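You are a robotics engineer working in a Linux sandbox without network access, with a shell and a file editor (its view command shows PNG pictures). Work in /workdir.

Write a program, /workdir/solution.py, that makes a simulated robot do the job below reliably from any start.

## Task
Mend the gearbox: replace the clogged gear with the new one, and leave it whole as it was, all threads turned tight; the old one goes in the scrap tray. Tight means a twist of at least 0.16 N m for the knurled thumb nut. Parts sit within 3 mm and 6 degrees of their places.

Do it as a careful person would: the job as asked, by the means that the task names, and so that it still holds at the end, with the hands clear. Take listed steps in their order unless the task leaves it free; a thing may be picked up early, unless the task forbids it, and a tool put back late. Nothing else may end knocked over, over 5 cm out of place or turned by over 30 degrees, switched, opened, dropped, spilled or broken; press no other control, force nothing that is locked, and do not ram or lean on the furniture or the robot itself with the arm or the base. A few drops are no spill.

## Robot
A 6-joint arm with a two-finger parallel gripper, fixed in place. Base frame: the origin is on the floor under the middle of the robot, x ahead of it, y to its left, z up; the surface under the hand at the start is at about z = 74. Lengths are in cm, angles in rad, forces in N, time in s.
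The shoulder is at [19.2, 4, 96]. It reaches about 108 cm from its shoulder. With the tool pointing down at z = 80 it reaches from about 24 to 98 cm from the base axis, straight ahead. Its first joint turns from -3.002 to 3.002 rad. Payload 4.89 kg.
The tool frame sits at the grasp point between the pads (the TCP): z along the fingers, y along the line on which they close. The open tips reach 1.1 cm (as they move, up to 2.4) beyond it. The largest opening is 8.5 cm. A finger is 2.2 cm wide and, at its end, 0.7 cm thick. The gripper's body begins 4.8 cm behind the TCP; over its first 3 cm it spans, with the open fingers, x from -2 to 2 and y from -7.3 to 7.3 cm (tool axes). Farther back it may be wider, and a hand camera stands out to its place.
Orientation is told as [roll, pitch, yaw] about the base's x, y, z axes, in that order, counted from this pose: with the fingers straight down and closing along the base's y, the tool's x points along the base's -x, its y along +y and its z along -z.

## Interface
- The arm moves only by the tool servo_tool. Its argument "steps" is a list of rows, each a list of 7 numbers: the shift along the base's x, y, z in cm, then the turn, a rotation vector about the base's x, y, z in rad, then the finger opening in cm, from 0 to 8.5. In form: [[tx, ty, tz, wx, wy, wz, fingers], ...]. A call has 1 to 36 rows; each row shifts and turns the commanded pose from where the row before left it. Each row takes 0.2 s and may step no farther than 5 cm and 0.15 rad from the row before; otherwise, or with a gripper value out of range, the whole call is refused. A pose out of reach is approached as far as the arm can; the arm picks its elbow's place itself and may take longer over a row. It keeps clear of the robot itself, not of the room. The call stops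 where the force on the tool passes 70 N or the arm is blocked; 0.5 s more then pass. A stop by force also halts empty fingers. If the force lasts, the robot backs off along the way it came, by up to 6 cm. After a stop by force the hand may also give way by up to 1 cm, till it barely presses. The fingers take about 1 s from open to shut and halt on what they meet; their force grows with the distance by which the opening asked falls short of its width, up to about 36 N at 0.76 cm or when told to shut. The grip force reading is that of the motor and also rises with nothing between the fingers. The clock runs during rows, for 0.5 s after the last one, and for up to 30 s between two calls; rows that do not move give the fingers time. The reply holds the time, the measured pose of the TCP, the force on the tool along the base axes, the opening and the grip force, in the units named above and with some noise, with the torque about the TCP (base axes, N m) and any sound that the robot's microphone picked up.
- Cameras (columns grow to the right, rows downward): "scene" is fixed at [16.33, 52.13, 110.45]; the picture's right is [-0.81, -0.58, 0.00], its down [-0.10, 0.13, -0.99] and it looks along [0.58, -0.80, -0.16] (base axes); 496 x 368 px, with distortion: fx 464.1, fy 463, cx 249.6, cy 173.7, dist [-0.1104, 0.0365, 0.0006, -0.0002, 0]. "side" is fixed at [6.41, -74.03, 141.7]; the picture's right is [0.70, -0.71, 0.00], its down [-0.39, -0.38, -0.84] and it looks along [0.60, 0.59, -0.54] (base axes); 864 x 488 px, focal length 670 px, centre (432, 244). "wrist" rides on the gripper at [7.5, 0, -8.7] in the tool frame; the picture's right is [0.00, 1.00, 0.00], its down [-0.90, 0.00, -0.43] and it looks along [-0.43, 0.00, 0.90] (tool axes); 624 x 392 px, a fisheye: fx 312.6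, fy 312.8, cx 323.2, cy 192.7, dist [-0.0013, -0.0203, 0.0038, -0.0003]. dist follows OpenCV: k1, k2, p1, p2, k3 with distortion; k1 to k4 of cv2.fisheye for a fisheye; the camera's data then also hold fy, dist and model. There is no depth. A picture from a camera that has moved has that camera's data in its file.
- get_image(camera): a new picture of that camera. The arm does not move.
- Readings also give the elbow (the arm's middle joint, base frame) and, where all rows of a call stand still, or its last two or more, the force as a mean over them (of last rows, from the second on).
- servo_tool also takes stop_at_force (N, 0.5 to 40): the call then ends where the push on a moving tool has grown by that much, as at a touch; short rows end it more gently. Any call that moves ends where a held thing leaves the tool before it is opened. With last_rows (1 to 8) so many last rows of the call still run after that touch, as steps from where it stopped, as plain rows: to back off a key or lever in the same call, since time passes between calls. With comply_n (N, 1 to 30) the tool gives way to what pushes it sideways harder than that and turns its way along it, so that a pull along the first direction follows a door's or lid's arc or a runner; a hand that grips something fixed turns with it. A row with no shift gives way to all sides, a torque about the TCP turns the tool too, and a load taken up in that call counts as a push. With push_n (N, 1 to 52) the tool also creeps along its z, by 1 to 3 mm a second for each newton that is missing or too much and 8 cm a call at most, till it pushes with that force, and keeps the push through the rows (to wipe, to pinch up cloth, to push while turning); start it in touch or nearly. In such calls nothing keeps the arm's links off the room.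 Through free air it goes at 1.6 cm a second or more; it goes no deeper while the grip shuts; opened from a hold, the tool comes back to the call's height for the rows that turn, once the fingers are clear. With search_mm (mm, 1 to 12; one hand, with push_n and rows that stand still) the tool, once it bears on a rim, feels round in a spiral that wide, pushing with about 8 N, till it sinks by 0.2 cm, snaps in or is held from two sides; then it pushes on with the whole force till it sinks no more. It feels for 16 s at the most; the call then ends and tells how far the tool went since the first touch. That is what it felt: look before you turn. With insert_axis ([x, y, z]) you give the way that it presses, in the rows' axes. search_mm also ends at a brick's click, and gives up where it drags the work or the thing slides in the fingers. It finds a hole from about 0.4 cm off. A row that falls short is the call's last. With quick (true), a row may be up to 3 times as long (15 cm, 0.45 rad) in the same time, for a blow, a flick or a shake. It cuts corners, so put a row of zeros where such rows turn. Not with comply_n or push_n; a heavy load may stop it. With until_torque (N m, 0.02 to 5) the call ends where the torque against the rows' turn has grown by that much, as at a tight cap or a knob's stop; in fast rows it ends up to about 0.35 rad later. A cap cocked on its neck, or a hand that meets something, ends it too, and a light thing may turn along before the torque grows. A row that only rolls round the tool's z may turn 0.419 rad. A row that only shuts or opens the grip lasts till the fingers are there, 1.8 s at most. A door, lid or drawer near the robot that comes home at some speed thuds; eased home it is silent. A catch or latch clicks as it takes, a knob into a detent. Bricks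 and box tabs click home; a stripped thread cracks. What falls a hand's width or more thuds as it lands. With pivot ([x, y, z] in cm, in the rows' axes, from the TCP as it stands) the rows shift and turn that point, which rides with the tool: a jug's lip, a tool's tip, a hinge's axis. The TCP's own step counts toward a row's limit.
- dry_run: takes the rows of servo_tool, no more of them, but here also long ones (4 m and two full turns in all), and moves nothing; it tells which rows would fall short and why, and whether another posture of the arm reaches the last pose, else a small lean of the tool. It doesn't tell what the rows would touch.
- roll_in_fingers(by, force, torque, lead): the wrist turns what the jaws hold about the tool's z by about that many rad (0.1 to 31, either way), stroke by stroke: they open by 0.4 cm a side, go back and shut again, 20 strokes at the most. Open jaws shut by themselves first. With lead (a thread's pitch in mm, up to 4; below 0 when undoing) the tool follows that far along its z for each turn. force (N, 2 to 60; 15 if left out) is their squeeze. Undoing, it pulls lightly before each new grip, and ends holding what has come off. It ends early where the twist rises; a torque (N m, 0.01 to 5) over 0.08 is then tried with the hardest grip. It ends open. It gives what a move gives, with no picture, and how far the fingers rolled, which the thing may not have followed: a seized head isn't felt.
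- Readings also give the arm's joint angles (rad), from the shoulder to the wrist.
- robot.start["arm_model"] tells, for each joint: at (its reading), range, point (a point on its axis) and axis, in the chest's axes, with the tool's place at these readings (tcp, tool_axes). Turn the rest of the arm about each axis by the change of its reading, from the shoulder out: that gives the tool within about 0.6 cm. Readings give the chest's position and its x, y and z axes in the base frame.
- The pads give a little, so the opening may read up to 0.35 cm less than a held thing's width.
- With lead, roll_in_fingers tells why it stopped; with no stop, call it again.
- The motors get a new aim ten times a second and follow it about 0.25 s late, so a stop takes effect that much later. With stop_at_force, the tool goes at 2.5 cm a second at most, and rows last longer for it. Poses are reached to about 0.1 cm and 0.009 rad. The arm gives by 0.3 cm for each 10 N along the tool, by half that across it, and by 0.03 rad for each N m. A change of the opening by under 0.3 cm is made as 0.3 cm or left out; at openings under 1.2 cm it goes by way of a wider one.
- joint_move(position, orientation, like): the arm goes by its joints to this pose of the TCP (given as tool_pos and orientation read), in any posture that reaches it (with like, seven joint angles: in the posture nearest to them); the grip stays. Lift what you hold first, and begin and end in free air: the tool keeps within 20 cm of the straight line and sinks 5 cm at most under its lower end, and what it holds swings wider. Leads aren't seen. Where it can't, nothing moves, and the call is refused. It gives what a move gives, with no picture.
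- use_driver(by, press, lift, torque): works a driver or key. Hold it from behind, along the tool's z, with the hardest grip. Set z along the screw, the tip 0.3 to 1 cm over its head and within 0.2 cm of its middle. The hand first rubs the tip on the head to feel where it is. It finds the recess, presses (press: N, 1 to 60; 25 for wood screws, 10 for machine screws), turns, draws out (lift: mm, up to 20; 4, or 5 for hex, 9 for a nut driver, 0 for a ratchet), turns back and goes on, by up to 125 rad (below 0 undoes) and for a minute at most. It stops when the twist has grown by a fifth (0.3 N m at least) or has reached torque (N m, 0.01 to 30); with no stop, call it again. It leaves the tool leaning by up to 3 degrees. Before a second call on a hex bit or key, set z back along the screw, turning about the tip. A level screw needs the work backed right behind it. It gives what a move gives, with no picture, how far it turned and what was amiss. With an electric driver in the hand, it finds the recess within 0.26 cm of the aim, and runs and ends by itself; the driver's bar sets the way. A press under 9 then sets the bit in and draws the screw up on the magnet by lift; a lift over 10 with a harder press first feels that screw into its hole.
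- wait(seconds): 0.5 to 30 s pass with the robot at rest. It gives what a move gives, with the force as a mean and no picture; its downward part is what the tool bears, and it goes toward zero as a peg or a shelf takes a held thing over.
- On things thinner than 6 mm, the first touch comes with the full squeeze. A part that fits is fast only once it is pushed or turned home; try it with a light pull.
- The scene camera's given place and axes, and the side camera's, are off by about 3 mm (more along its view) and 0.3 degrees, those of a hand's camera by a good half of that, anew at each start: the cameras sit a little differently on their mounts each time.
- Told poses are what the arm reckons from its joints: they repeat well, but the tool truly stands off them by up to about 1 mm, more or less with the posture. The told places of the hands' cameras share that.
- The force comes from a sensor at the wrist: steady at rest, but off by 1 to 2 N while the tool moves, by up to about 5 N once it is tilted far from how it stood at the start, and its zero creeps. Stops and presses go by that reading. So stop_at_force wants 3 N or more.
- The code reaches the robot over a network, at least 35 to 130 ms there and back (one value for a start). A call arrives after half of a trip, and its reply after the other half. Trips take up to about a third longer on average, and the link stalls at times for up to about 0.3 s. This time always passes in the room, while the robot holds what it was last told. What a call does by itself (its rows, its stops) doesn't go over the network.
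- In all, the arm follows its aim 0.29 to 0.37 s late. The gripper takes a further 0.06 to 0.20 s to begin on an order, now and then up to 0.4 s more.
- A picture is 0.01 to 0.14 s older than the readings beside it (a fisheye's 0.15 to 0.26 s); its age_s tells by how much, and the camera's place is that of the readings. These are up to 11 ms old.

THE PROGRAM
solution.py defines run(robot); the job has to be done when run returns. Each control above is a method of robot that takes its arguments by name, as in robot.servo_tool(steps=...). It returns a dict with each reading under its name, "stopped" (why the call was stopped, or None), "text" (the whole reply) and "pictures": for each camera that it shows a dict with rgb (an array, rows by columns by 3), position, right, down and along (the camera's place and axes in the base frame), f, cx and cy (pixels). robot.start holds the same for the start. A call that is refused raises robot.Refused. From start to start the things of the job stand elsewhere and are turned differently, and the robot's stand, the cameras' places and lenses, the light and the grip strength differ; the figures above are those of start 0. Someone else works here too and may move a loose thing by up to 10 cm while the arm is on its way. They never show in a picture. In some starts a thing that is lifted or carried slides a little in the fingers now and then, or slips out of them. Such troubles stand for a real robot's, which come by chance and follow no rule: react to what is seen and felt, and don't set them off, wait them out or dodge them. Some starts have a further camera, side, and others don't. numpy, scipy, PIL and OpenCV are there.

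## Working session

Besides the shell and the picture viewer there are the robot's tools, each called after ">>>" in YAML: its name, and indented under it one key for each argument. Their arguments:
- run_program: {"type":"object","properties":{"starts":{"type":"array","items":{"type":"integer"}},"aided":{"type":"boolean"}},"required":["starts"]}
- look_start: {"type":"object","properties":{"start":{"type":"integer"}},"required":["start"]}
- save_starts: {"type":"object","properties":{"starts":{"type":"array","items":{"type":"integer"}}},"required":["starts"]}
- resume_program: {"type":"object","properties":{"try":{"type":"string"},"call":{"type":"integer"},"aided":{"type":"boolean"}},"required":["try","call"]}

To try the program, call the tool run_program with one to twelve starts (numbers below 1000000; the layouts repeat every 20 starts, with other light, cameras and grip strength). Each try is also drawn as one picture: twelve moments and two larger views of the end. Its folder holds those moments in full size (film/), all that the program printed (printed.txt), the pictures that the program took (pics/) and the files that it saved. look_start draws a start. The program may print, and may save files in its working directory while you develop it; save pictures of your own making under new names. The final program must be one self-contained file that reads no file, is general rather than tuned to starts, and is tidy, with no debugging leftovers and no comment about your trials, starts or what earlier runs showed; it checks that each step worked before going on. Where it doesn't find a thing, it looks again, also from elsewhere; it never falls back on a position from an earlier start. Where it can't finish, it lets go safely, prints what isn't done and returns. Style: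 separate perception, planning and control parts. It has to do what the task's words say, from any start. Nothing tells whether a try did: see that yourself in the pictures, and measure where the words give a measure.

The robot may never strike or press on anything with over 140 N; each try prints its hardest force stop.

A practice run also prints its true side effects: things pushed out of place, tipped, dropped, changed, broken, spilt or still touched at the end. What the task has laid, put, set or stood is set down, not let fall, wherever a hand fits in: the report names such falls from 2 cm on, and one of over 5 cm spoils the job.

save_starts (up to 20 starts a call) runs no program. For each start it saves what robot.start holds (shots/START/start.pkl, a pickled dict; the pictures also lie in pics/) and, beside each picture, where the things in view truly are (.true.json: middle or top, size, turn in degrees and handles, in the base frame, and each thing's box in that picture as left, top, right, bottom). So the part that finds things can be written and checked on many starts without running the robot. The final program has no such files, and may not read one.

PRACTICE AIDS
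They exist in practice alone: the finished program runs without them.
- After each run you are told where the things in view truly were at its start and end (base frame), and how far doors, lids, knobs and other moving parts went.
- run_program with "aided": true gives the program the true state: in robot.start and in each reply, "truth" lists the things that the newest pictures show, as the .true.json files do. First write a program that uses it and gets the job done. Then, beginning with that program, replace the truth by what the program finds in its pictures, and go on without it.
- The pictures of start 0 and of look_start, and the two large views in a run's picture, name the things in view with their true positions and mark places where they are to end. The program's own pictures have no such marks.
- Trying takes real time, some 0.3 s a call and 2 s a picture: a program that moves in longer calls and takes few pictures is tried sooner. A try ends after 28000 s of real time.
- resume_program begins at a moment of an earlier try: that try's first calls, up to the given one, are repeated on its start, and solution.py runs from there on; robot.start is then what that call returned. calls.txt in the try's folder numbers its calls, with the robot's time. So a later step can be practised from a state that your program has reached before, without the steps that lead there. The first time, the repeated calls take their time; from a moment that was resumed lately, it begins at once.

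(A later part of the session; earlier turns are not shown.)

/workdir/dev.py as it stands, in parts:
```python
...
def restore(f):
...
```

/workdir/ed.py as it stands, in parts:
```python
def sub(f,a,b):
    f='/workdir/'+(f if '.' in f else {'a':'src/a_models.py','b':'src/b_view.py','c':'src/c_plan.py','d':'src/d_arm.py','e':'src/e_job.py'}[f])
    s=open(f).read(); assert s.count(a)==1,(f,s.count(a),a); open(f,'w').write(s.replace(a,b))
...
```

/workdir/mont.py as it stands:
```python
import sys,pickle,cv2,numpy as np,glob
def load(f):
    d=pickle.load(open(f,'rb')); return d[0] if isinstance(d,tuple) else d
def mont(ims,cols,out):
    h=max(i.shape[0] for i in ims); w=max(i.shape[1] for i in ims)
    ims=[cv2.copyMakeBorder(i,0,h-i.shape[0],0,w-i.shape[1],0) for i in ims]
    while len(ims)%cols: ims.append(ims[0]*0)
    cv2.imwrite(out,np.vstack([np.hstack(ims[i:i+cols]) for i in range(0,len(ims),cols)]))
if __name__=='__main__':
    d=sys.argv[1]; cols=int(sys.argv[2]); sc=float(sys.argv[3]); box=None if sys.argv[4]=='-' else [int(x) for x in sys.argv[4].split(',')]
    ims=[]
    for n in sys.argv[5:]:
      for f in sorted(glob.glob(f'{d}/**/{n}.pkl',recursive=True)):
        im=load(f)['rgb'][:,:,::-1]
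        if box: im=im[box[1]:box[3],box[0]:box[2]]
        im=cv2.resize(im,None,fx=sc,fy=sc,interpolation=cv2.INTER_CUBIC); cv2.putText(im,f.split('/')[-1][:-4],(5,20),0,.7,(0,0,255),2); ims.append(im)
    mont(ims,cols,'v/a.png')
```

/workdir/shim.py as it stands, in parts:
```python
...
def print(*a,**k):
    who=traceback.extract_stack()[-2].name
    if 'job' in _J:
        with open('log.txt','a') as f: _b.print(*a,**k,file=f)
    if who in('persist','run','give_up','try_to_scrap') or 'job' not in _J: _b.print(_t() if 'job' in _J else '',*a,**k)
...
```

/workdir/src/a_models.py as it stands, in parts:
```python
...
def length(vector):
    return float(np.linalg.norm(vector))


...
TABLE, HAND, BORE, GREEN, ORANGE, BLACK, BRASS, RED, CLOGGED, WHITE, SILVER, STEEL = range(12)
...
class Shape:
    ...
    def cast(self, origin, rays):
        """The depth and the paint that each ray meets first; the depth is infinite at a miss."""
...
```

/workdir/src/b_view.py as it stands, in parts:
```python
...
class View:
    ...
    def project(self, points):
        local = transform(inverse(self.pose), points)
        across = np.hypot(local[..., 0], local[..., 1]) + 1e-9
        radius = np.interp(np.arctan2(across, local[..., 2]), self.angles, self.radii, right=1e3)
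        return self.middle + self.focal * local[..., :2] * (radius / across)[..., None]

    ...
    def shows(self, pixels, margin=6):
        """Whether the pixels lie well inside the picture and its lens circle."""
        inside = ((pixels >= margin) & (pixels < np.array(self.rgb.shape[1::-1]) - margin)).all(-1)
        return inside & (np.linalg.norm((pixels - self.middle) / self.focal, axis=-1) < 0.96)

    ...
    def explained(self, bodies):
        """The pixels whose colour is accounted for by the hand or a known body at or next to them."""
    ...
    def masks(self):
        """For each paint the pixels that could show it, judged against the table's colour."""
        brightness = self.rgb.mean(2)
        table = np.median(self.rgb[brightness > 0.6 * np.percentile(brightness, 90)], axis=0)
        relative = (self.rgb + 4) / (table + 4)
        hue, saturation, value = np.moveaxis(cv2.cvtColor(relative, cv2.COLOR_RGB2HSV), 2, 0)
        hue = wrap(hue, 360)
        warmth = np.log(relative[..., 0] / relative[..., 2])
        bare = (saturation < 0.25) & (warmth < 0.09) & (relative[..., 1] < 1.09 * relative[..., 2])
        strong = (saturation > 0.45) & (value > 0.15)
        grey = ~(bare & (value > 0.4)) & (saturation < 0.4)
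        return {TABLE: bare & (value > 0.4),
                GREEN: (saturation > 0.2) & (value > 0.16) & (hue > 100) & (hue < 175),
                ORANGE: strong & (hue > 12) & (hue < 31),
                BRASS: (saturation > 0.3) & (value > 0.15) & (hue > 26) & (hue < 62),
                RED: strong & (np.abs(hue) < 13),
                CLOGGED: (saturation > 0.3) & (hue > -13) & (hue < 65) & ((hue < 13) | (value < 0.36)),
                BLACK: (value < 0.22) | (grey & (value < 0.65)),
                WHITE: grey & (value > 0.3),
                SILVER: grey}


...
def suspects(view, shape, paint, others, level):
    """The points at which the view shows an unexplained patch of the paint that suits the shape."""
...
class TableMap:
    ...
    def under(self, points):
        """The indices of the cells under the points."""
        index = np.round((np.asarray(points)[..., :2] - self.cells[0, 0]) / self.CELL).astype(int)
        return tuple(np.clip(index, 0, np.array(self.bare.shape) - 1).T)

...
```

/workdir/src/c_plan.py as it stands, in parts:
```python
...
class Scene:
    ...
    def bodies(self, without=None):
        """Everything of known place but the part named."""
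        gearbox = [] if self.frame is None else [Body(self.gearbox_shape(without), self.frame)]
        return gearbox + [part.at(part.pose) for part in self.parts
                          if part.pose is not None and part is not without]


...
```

```bash
cd /workdir; sed -n '/fit the first thumb nut$/,$p' runs/022_start15/printed.txt | sed -E 's/( tw [-0-9.]+ ?(stop)?)+//' | cut -c1-230 | head -60; echo; echo -- 5; sed -n '/fit the gear cover$/,/fit the fan/p' runs/022_start5/printed.txt | cut -c1-200;  echo -- 8; grep -n "leads\|anyhow" -B2 runs/022_start8/printed.txt | cut -c1-200
```

```text
[813.4] == s19 fit the first thumb nut
   p53 confirm: d [-0.007 -0.001  0.003] w [ 0.    -0.    -0.002] e 0.72 c 0.76
   p53 spot first thumb nut: [58.956  4.47  74.024] yaw -0.000 tilt 0.000 e 0.72 c 0.76
   p54 leads first thumb nut: [[59.4, 4.5, 75.3], [58.1, -11.7, 81.1]] [([49.5, -3.5, 75.2], -102.0, 0), ([58.9, 4.5, 75.2], -104.0, 0)]
   p57 anyhow 3 views at [59.576  4.462 75.256]: [58.981  4.441 75.254] yaw -1.27 tilt 0.00 e 0.83 c 0.77 cpu 3
[844.1] located first thumb nut [58.981  4.441 75.254] yaw -1.269 tilt 0.00 [([49.5, -3.5, 75.2], -102.0, 0), ([58.9, 4.5, 75.2], -104.0, 0)]
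[859.6] grip 2.33 31.7 miss [-0.004  0.004  0.001]
   p58 in_fingers: d [-0.039  0.016  0.031] w [-0.     0.003  0.   ] e 0.91 c 0.89
   in hand, expected [ 67.246 -10.065  87.335] [([49.5, -3.5, 75.2], -102.0, 0), ([67.2, -10.0, 87.3], -100.0, 0)]
[873.9]   touch(4) at [67.23, -9.99, 88.29] left 0.72 [0.1, 0.0, -0.9]
[880.8]   pull False 88.2 [-1.8, 0.8, 3.3]
   p59 on_seat first thumb nut: d [-0.049  0.007  0.065] w [-0.002 -0.005 -0.   ] e 0.88 c 0.79 [([49.5, -3.5, 75.2], -102.0, 0), ([67.2, -10.0, 85.2], 7.0, 0)]
[950.7] == s20 fit the second thumb nut
   p60 confirm: d [ 0.023 -0.03   0.004] w [ 0.  0. -0.] e 0.72 c 0.75
   p60 spot second thumb nut: [49.546 -3.519 74.024] yaw -0.000 tilt 0.000 e 0.72 c 0.75
   p61 leads second thumb nut: [[63.9, -38.7, 76.2]] [([49.5, -3.5, 75.2], -102.0, 0), ([67.2, -10.0, 85.2], 7.0, 0)]
   p64 anyhow 3 views at [ 64.23  -39.919  75.793]: None cpu 1
   p65 leads second thumb nut: [[58.0, -11.9, 81.1], [64.2, -38.5, 75.8]] [([49.5, -3.5, 75.2], -102.0, 0), ([67.2, -10.0, 85.2], 7.0, 0)]
   p68 anyhow 3 views at [ 60.836 -10.887  86.305]: [ 62.387 -10.163  84.987] yaw -0.26 tilt 1.66 e 0.76 c 0.90 cpu 5
[1012.4] located second thumb nut [ 62.387 -10.163  84.987] yaw -0.261 tilt 1.66 [([49.5, -3.5, 75.2], -102.0, 0), ([67.2, -10.0, 85.2], 7.0, 0)]
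[1030.8]   touch(4) at [62.37, -10.15, 87.54] left 0.54 [-0.6, 0.3, -0.4]
fit the second thumb nut: it had to be drawn into the open first
[1038.3] == s21 fit the second thumb nut
   p69 leads second thumb nut: [[68.7, -33.4, 75.3], [50.0, -2.8, 75.3]] [([49.5, -3.5, 75.2], -102.0, 0), ([67.2, -10.0, 85.2], 7.0, 0)]
   p73 anyhow 3 views at [50.138 -3.537 75.256]: [49.542 -3.488 75.247] yaw -1.89 tilt 0.00 e 0.78 c 0.77 cpu 3
[1074.5] located second thumb nut [49.542 -3.488 75.247] yaw -1.891 tilt 0.00 [([49.5, -3.5, 75.2], -102.0, 0), ([67.2, -10.0, 85.2], 7.0, 0)]
[1090.5] grip 2.35 31.7 miss [ 0.024 -0.012 -0.012]
   p74 in_fingers: d [-0.149  0.011  0.213] w [-0.001  0.01   0.   ] e 0.90 c 0.75
   in hand, expected [58.894 -9.982 87.315] [([58.8, -10.0, 87.3], -106.0, 0), ([67.2, -10.0, 85.2], 7.0, 0)]
fit the second thumb nut: it has shifted in the fingers
[1097.6] == s22 fit the second thumb nut
[1108.0]   touch(3.5) at [56.57, -23.52, 77.74] left 1.97 [-0.8, 0.4, -0.7]
   p75 confirm: d [-0.015 -0.032  0.007] w [ 0.    -0.    -0.001] e 0.86 c 0.78
[1110.8] located second thumb nut [ 56.554 -23.52   75.256] yaw -1.963 tilt 0.00 [([56.5, -23.5, 75.2], -106.0, 0), ([67.2, -10.0, 85.2], 7.0, 0)]
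[1116.1] grip 2.35 31.8 miss [ 0.01  -0.031 -0.071]
   p76 in_fingers: d [-0.167  0.015  0.251] w [-0.     0.002  0.   ] e 0.90 c 0.75
   in hand, expected [ 58.922 -10.005  87.275] [([58.8, -10.0, 87.3], -105.0, 1), ([67.2, -10.0, 85.2], 7.0, 0)]
fit the second thumb nut: it has shifted in the fingers
[1123.4] == s23 fit the second thumb nut
[1133.8]   touch(3.5) at [56.5, -23.54, 77.7] left 1.93 [-0.6, 0.6, -0.4]
   p77 confirm: d [-0.046 -0.016  0.006] w [ 0.    -0.    -0.001] e 0.87 c 0.77
[1136.7] located second thumb nut [ 56.494 -23.54   75.256] yaw -1.963 tilt 0.00 [([56.4, -23.5, 75.2], -105.0, 0), ([67.2, -10.0, 85.2], 7.0, 0)]
[1143.0] grip 2.35 32.1 miss [ 0.017 -0.01   0.059]
   p78 in_fingers: d [-0.143  0.003  0.055] w [-0.     0.004  0.   ] e 0.91 c 0.75
   in hand, expected [ 58.872 -10.02   87.355] [([58.8, -10.0, 87.3], -105.0, 1), ([67.2, -10.0, 85.2], 7.0, 0)]
[1156.7]   touch(4) at [58.81, -9.97, 88.31] left 0.74 [-0.8, 0.5, -0.4]
[1163.6]   pull False 88.26 [-4.7, 2.3, 5.2]
   p79 on_seat second thumb nut: d [-0.074  0.001  0.124] w [-0.001 -0.001 -0.   ] e 0.91 c 0.77 [([58.8, -10.0, 85.2], 3.0, 0), ([67.2, -10.0, 85.2], 7.0, 0)]
[1233.8] == s24 see that the clogged gear is in the tray
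   p80 confirm: d [ 0.013 -0.028 -0.006] w [-0.     0.     0.003] e 0.94 c 0.99
[1238.0] located scrap tray [ 68.992 -39.986  75.496] yaw -0.002 tilt 0.00 [([69.0, -40.0, 74.4], -90.0, None), ([69.0, -40.0, 75.5], -90.0, 0)]
   p81 confirm: d [-0.097  0.183  0.   ] w [-0. -0. -0.] e 0.59 c 0.95
   p81 spot clogged gear: [ 69.605 -39.744  74.019] yaw 0.000 tilt 0.000 e 0.91 c 0.93
[1240.4] located clogged gear [ 69.605 -39.744  74.719] yaw 0.000 tilt 0.00 [([69.3, -39.7, 75.1], -146.0, 0)]
The gearbox is mended.

-- 5
[584.6] == s13 fit the gear cover
   p33 confirm: d [0.243 0.312 0.   ] w [-0.     0.    -0.139] e 0.06 c 0.07
   p33 spot gear cover: [ 46.266 -14.021  74.012] yaw 2.900 tilt 0.001 e 0.95 c 0.99
   p34 confirm: d [0.013 0.029 0.008] w [ 0.     0.    -0.002] e 0.97 c 0.99
[596.7] located gear cover [ 46.28  -13.992  75.08 ] yaw 2.898 tilt 0.00 [([46.2, -14.1, 75.1], -104.0, 0)]
[607.2] grip 2.8 32.0 miss [0.025 0.013 0.014]
[608.5]   free grasp gear cover w 2.72 lean 0.0 heading -0.24 -> tilt 0.0 lean 0.0
[621.0]   touch(3.5) at [56.43, -31.52, 76.77] left 2.03 [-0.9, -0.2, -0.2]
   p35 leads gear cover: [[53.9, -36.7, 75.1]] [([54.0, -36.1, 75.1], -27.0, 0)]
   p38 anyhow 3 views at [ 54.107 -36.283  75.08 ]: [ 54.069 -36.077  75.109] yaw 1.09 tilt 0.00 e 0.95 c 0.99 cpu 14
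[653.4] located gear cover [ 54.069 -36.077  75.109] yaw 1.093 tilt 0.00 [([54.0, -36.1, 75.1], -27.0, 0)]
[677.7] grip 5.4 30.9 miss [ 0.039 -0.022  0.071]
   p39 in_fingers: d [ 0.019  0.004 -0.113] w [ 0.002 -0.    -0.001] e 0.94 c 0.99
   in hand, expected [ 62.987 -14.855  87.24 ] [([62.9, -14.9, 87.1], -90.0, 1)]
[693.4]   touch(4) at [63.09, -14.88, 85.04] left 0.67 [-0.7, 0.3, 0.3]
   p40 on_seat gear cover: d [0.045 0.015 0.029] w [-0.002  0.012  0.002] e 0.94 c 0.98 [([63.0, -14.9, 82.6], -90.0, 0)]
[697.7] == s14 fit the fan bracket
-- 8
108-   p38 confirm: d [ 0.102 -0.003  0.002] w [ 0.     0.    -0.001] e 0.64 c 0.74
109-   p38 spot second thumb nut: [50.122  2.528 74.022] yaw -0.000 tilt 0.000 e 0.64 c 0.74
110:   p39 leads second thumb nut: [[50.5, 2.5, 75.3], [60.9, -4.4, 86.3], [63.5, -33.1, 76.4], [69.1, 53.7, 75.3]] [([50.1, 2.5, 75.2], -108.0, 0), ([67.2, -5.0, 85.2], -124.0, 0)]
111:   p42 anyhow 3 views at [50.689  2.563 75.255]: [50.12   2.539 75.257] yaw -0.02 tilt 0.00 e 0.74 c 0.76 cpu 3
```

```bash
cd /workdir; python3 - <<'E'
from dev import *
ims=[]
for f in ['runs/022_start15/p061.pkl','runs/022_start15/p065.pkl','runs/022_start15/p060.pkl']:
    s,v,st=restore(f)
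    a=v.raw[:,:,::-1].astype(np.uint8).copy()
    m=v.masks[SILVER]&~v.explained(s.bodies(without=s.stack[-1]))
    b=a.copy(); b[m]=(255,0,255)
    c=v.project(np.array([49.5,-3.5,75.3])).astype(int)
    z=cv2.resize(a[max(0,c[1]-30):c[1]+30,c[0]-30:c[0]+30],(180,180),interpolation=cv2.INTER_CUBIC); a[:180,:180]=z
    z=cv2.resize(b[max(0,c[1]-30):c[1]+30,c[0]-30:c[0]+30],(180,180),interpolation=cv2.INTER_NEAREST); b[:180,:180]=z
    ims.append(np.hstack([a,b]))
cv2.imwrite('v/a.png',np.vstack(ims))
E
```

```text
(no output)
```

View /workdir/v/a.png

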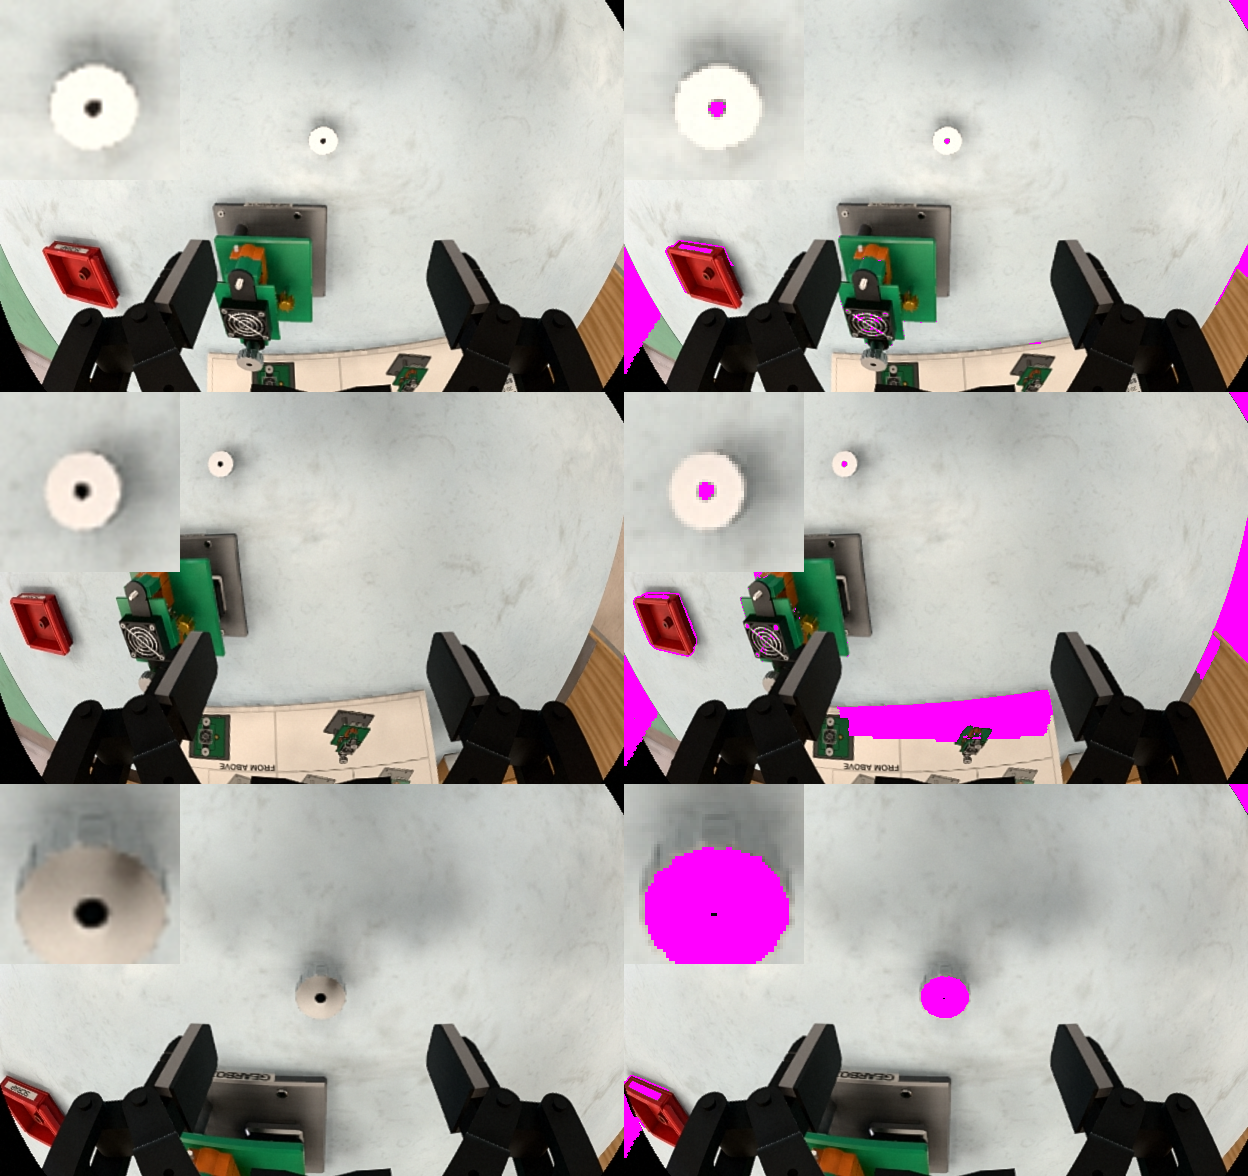

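```bash
cd /workdir; cp -r src /tmp/src_022; cat ed.py; cat > /tmp/g.py <<'E'
from dev import *
def outlined(v,thr):
    sl=np.hypot(cv2.Sobel(v.rgb,cv2.CV_32F,1,0),cv2.Sobel(v.rgb,cv2.CV_32F,0,1)).max(2)/8
    br=v.rgb.mean(2); table=np.median(v.rgb[br > 0.6 * np.percentile(br, 90)])
    sharp=cv2.morphologyEx((sl>thr*table).astype(np.uint8),cv2.MORPH_CLOSE,np.ones((5,5)))
    lab,_=ndimage.label(sharp==0); small=np.bincount(lab.ravel())<3000
    return cv2.erode(((sharp>0)|small[lab]).astype(np.uint8),np.ones((3,3)))>0
ims=[]
for f in ['runs/022_start15/p061.pkl','runs/022_start15/p060.pkl','runs/022_start12/p006.pkl','runs/022_start12/p007.pkl']:
    s,v,st=restore(f)
    a=v.raw[:,:,::-1].astype(np.uint8).copy(); row=[]
    for thr in(.025,.04):
        b=a.copy(); b[outlined(v,thr)]=(255,0,255); row.append(b)
    ims.append(np.hstack(row))
cv2.imwrite('v/a.png',np.vstack(ims))
E
PYTHONPATH=. python3 /tmp/g.py
```

```text
def sub(f,a,b):
    f='/workdir/'+(f if '.' in f else {'a':'src/a_models.py','b':'src/b_view.py','c':'src/c_plan.py','d':'src/d_arm.py','e':'src/e_job.py'}[f])
    s=open(f).read(); assert s.count(a)==1,(f,s.count(a),a); open(f,'w').write(s.replace(a,b))
def between(f,a,b,new):
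    f='/workdir/'+(f if '.' in f else {'a':'src/a_models.py','b':'src/b_view.py','c':'src/c_plan.py','d':'src/d_arm.py','e':'src/e_job.py'}[f])
    s=open(f).read(); assert s.count(a)==1,(f,s.count(a),a); i=s.index(a); j=s.index(b,i+len(a)) if b else len(s); open(f,'w').write(s[:i]+new+s[j:])Traceback (most recent call last):
  File "/tmp/g.py", line 1, in <module>
    from dev import *
  File "/workdir/dev.py", line 2, in <module>
    for f in sorted(glob.glob('/workdir/src/[a-c]*.py')): exec(compile(open(f).read(),f,'exec'))
                                                          ~~~~^^^^^^^^^^^^^^^^^^^^^^^^^^^^^^^^^^
  File "/workdir/src/a_models.py", line 9, in <module>
    import cv2
ModuleNotFoundError: No module named 'cv2'
```

View /workdir/v/a.png

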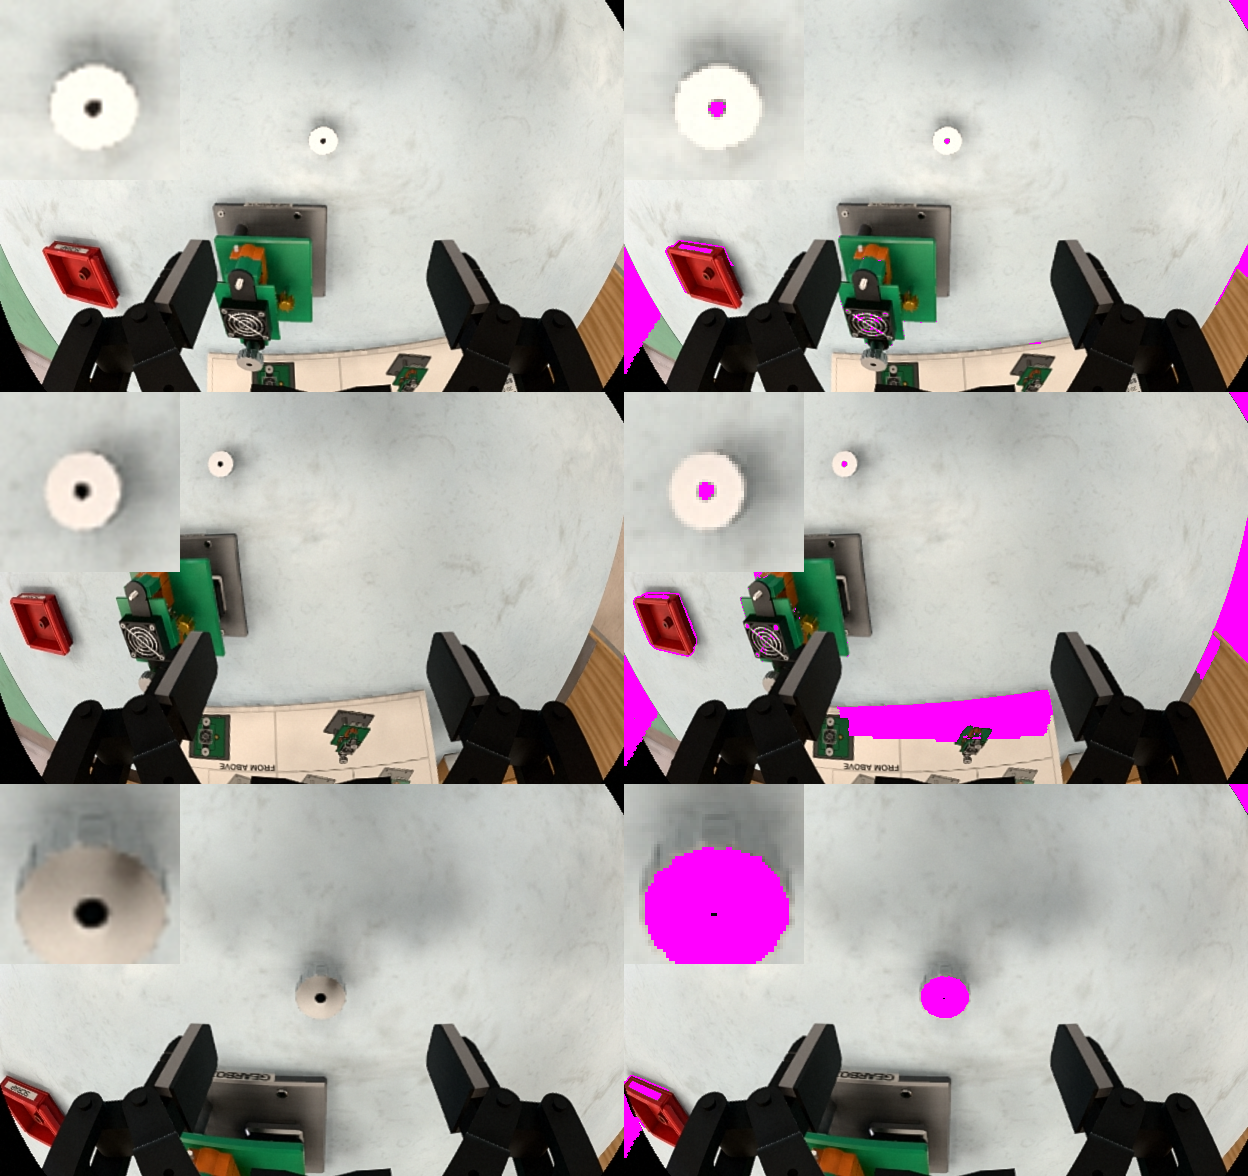

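```bash
cd /workdir; python3 - < /tmp/g.py; nproc
```

```text
2
```

View /workdir/v/a.png

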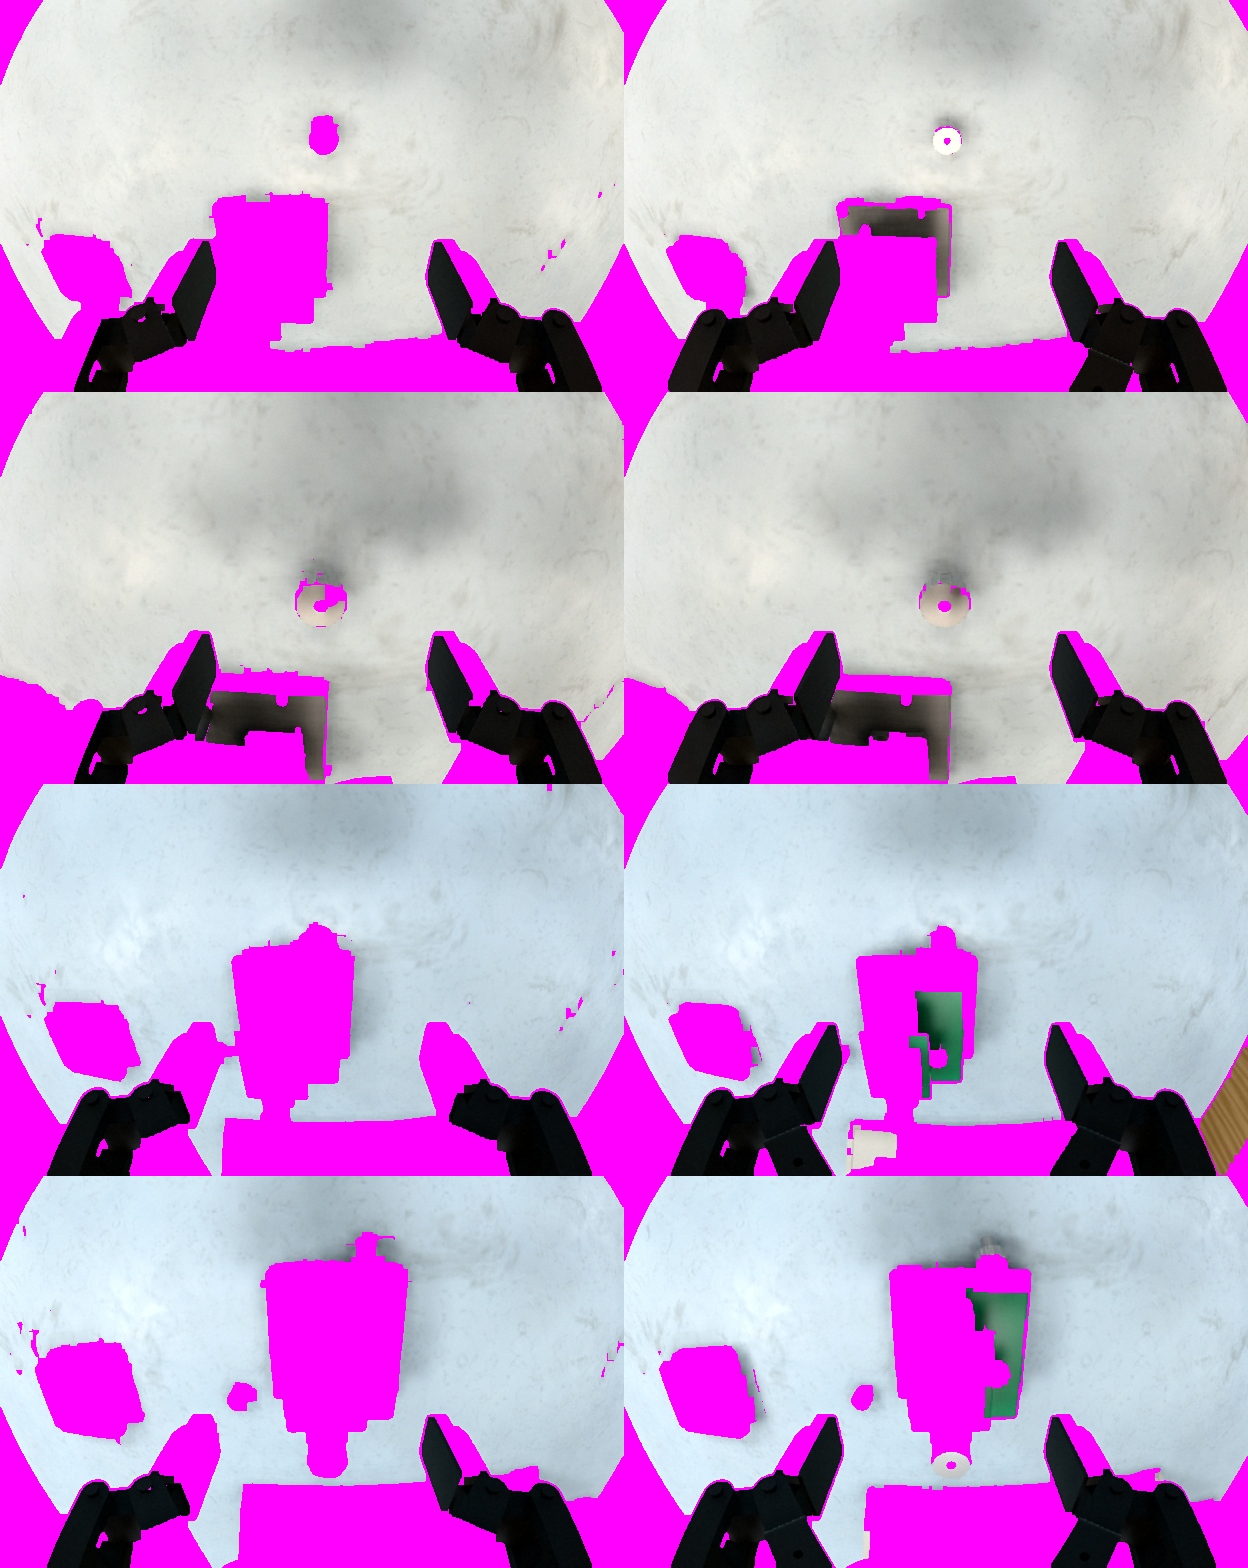

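```bash
cd /workdir; cat > t8.py <<'E'
"""recall / false leads of suspects over recorded pictures"""
from dev import *
import collections
pat=sys.argv[1]; step=int(sys.argv[2]) if len(sys.argv)>2 else 3
hit=collections.Counter(); miss=collections.defaultdict(list); false=collections.defaultdict(list); N=0
for f in sorted(glob.glob(f'runs/{pat}/p*.pkl'))[::step]:
    s,v,st=restore(f)
    if s.frame is None or st['left']==15 or s.held or st['tool'][2,3]<88: continue
    N+=1
    for q in (s.stack[-1],s.stack[2]):
        key='nut' if 'nut' in q.name else 'reduction'
        tr=[np.array(t.get('centre',t.get('top'))) for t in st['truth'] if key in t['name']]
        same=[x for x in s.parts if x.kind is q.kind]
        keep=[x.pose for x in same]
        for x in same: x.pose=None
        L=[p for p in suspects(v,q.kind.shape,q.kind.paint,s.bodies(),s.level) if s.map.skyline[s.map.under(p)]<5]
        B=s.bodies()
        for x,k in zip(same,keep): x.pose=k
        loose=[t for t in tr if t[2]<77]
        for t in loose:
            px=v.project(t[None])
            if not v.shows(px,25)[0] or np.isfinite(v.cast(v.project(t+np.array([[0,0,0],[1,0,0],[-1,0,0],[0,1,0],[0,-1,0]])),B)[0]).any() or length(t-v.eye)>42: continue
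            if any(length((p-t)[:2])<2.5 for p in L): hit[key]+=1
            else: miss[key].append(f[5:])
        false[key]+=[(f[9:-4],tuple(np.round(p-s.frame[:3,3],0).tolist())) for p in L if not any(length((p-t)[:2])<3.5 for t in loose)]
print(N,'pictures')
for k in hit: print(k,'hit',hit[k],'miss',len(miss[k]),miss[k][:8],'false',len(false[k]),false[k][::max(1,len(false[k])//14)])
E
time python3 t8.py '022*' 1 2>&1 | cut -c1-1200
```

```text
204 pictures
nut hit 72 miss 6 ['022_start15/p031.pkl', '022_start15/p061.pkl', '022_start15/p065.pkl', '022_start6/p029.pkl', '022_start6/p036.pkl', '022_start9/p027.pkl'] false 382 [('start10/p003', (4.0, 5.0, 7.0)), ('start10/p045', (5.0, -23.0, 1.0)), ('start12/p005', (-2.0, 2.0, 12.0)), ('start13/p044', (1.0, -32.0, 1.0)), ('start14/p025', (1.0, -27.0, 1.0)), ('start15/p039', (1.0, -30.0, 1.0)), ('start4/p006', (-1.0, -1.0, 12.0)), ('start4/p048', (-16.0, -14.0, 1.0)), ('start4/p071', (-1.0, -1.0, 12.0)), ('start4/p093', (1.0, -30.0, 1.0)), ('start5/p029', (13.0, -24.0, 1.0)), ('start6/p032', (23.0, -2.0, 1.0)), ('start7/p041', (28.0, -20.0, 1.0)), ('start8/p039', (6.0, 59.0, 1.0)), ('start9/p042', (1.0, -28.0, 2.0))]
reduction hit 11 miss 0 [] false 272 [('start10/p003', (4.0, 5.0, 7.0)), ('start10/p046', (26.0, -20.0, 1.0)), ('start13/p003', (6.0, -8.0, 1.0)), ('start14/p003', (4.0, 5.0, 7.0)), ('start14/p035', (24.0, 7.0, 1.0)), ('start15/p054', (-4.0, 15.0, 1.0)), ('start4/p033', (26.0, -14.0, 1.0)), ('start4/p047', (27.0, -13.0, 1.0)), ('start4/p065', (1.0, -29.0, 1.0)), ('start4/p086', (2.0, -30.0, 1.0)), ('start4/p099', (1.0, -30.0, 1.0)), ('start5/p043', (1.0, -29.0, 2.0)), ('start7/p004', (0.0, -0.0, 12.0)), ('start8/p031', (1.0, -30.0, 1.0)), ('start9/p033', (1.0, -31.0, 1.0))]
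real	0m25.329s
user	0m23.917s
sys	0m2.016s
```

```bash
cd /workdir; python3 - <<'E'
from ed import *
sub('b',"""        strong = (saturation""","""        surround = cv2.medianBlur(np.where(bare & (value > 0.7), 150 * value, 150).clip(0, 255).astype(np.uint8), 61)
        bare &= 150 * value < 1.12 * surround  # polished metal may mirror the lamps
        strong = (saturation""")
E
python3 t8.py '022*' 1 2>&1 | cut -c1-900
python3 - <<'E'
from dev import *
ims=[]
for f in ['022_start15/p061','022_start15/p065','022_start12/p006','022_start6/p029','022_start9/p027','022_start4/p012']:
    s,v,st=restore(f'runs/{f}.pkl')
    a=v.raw[:,:,::-1].astype(np.uint8).copy()
    m=v.masks[SILVER]&~v.explained(s.bodies()[:1])
    a[m]=(255,0,255); ims.append(a)
mont(ims,2,'v/a.png')
E
```

```text
204 pictures
nut hit 78 miss 0 [] false 385 [('start10/p003', (4.0, 5.0, 7.0)), ('start10/p045', (5.0, -23.0, 1.0)), ('start12/p004', (1.0, -1.0, 12.0)), ('start13/p044', (-1.0, 2.0, 7.0)), ('start14/p018', (28.0, -18.0, 1.0)), ('start15/p036', (5.0, -23.0, 1.0)), ('start4/p006', (1.0, -30.0, 1.0)), ('start4/p046', (-7.0, -21.0, 1.0)), ('start4/p071', (-1.0, 2.0, 11.0)), ('start4/p090', (26.0, -14.0, 1.0)), ('start5/p029', (1.0, -28.0, 2.0)), ('start6/p032', (5.0, -23.0, 1.0)), ('start7/p037', (5.0, -23.0, 1.0)), ('start8/p034', (-1.0, -1.0, 12.0)), ('start9/p036', (1.0, -29.0, 2.0))]
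reduction hit 11 miss 0 [] false 276 [('start10/p003', (4.0, 5.0, 7.0)), ('start10/p046', (26.0, -20.0, 1.0)), ('start12/p004', (6.0, -9.0, 1.0)), ('start13/p059', (18.0, 10.0, 1.0)), ('start14/p035', (-1.0, 2.0, 11.0)), ('start15/p052', (1.0, -31.0, 1.0)), ('start4/p006', (1.0, -30.0, 1.0)), ('start4/p041', (26.0, -12.0, 1.0)), ('start4/p059', (21.0, 15.0, 1.0)), ('start4/p085', (15.0, 60.0, 1.0)), ('start4/p098', (-36.0, 7.0, 1.0)), ('start5/p035', (1.0, -29.0, 2.0)), ('start6/p045', (-2.0, -1.0, 12.0)), ('start8/p025', (1.0, -31.0, 1.0)), ('start9/p027', (-1.0, 2.0, 7.0))]
```

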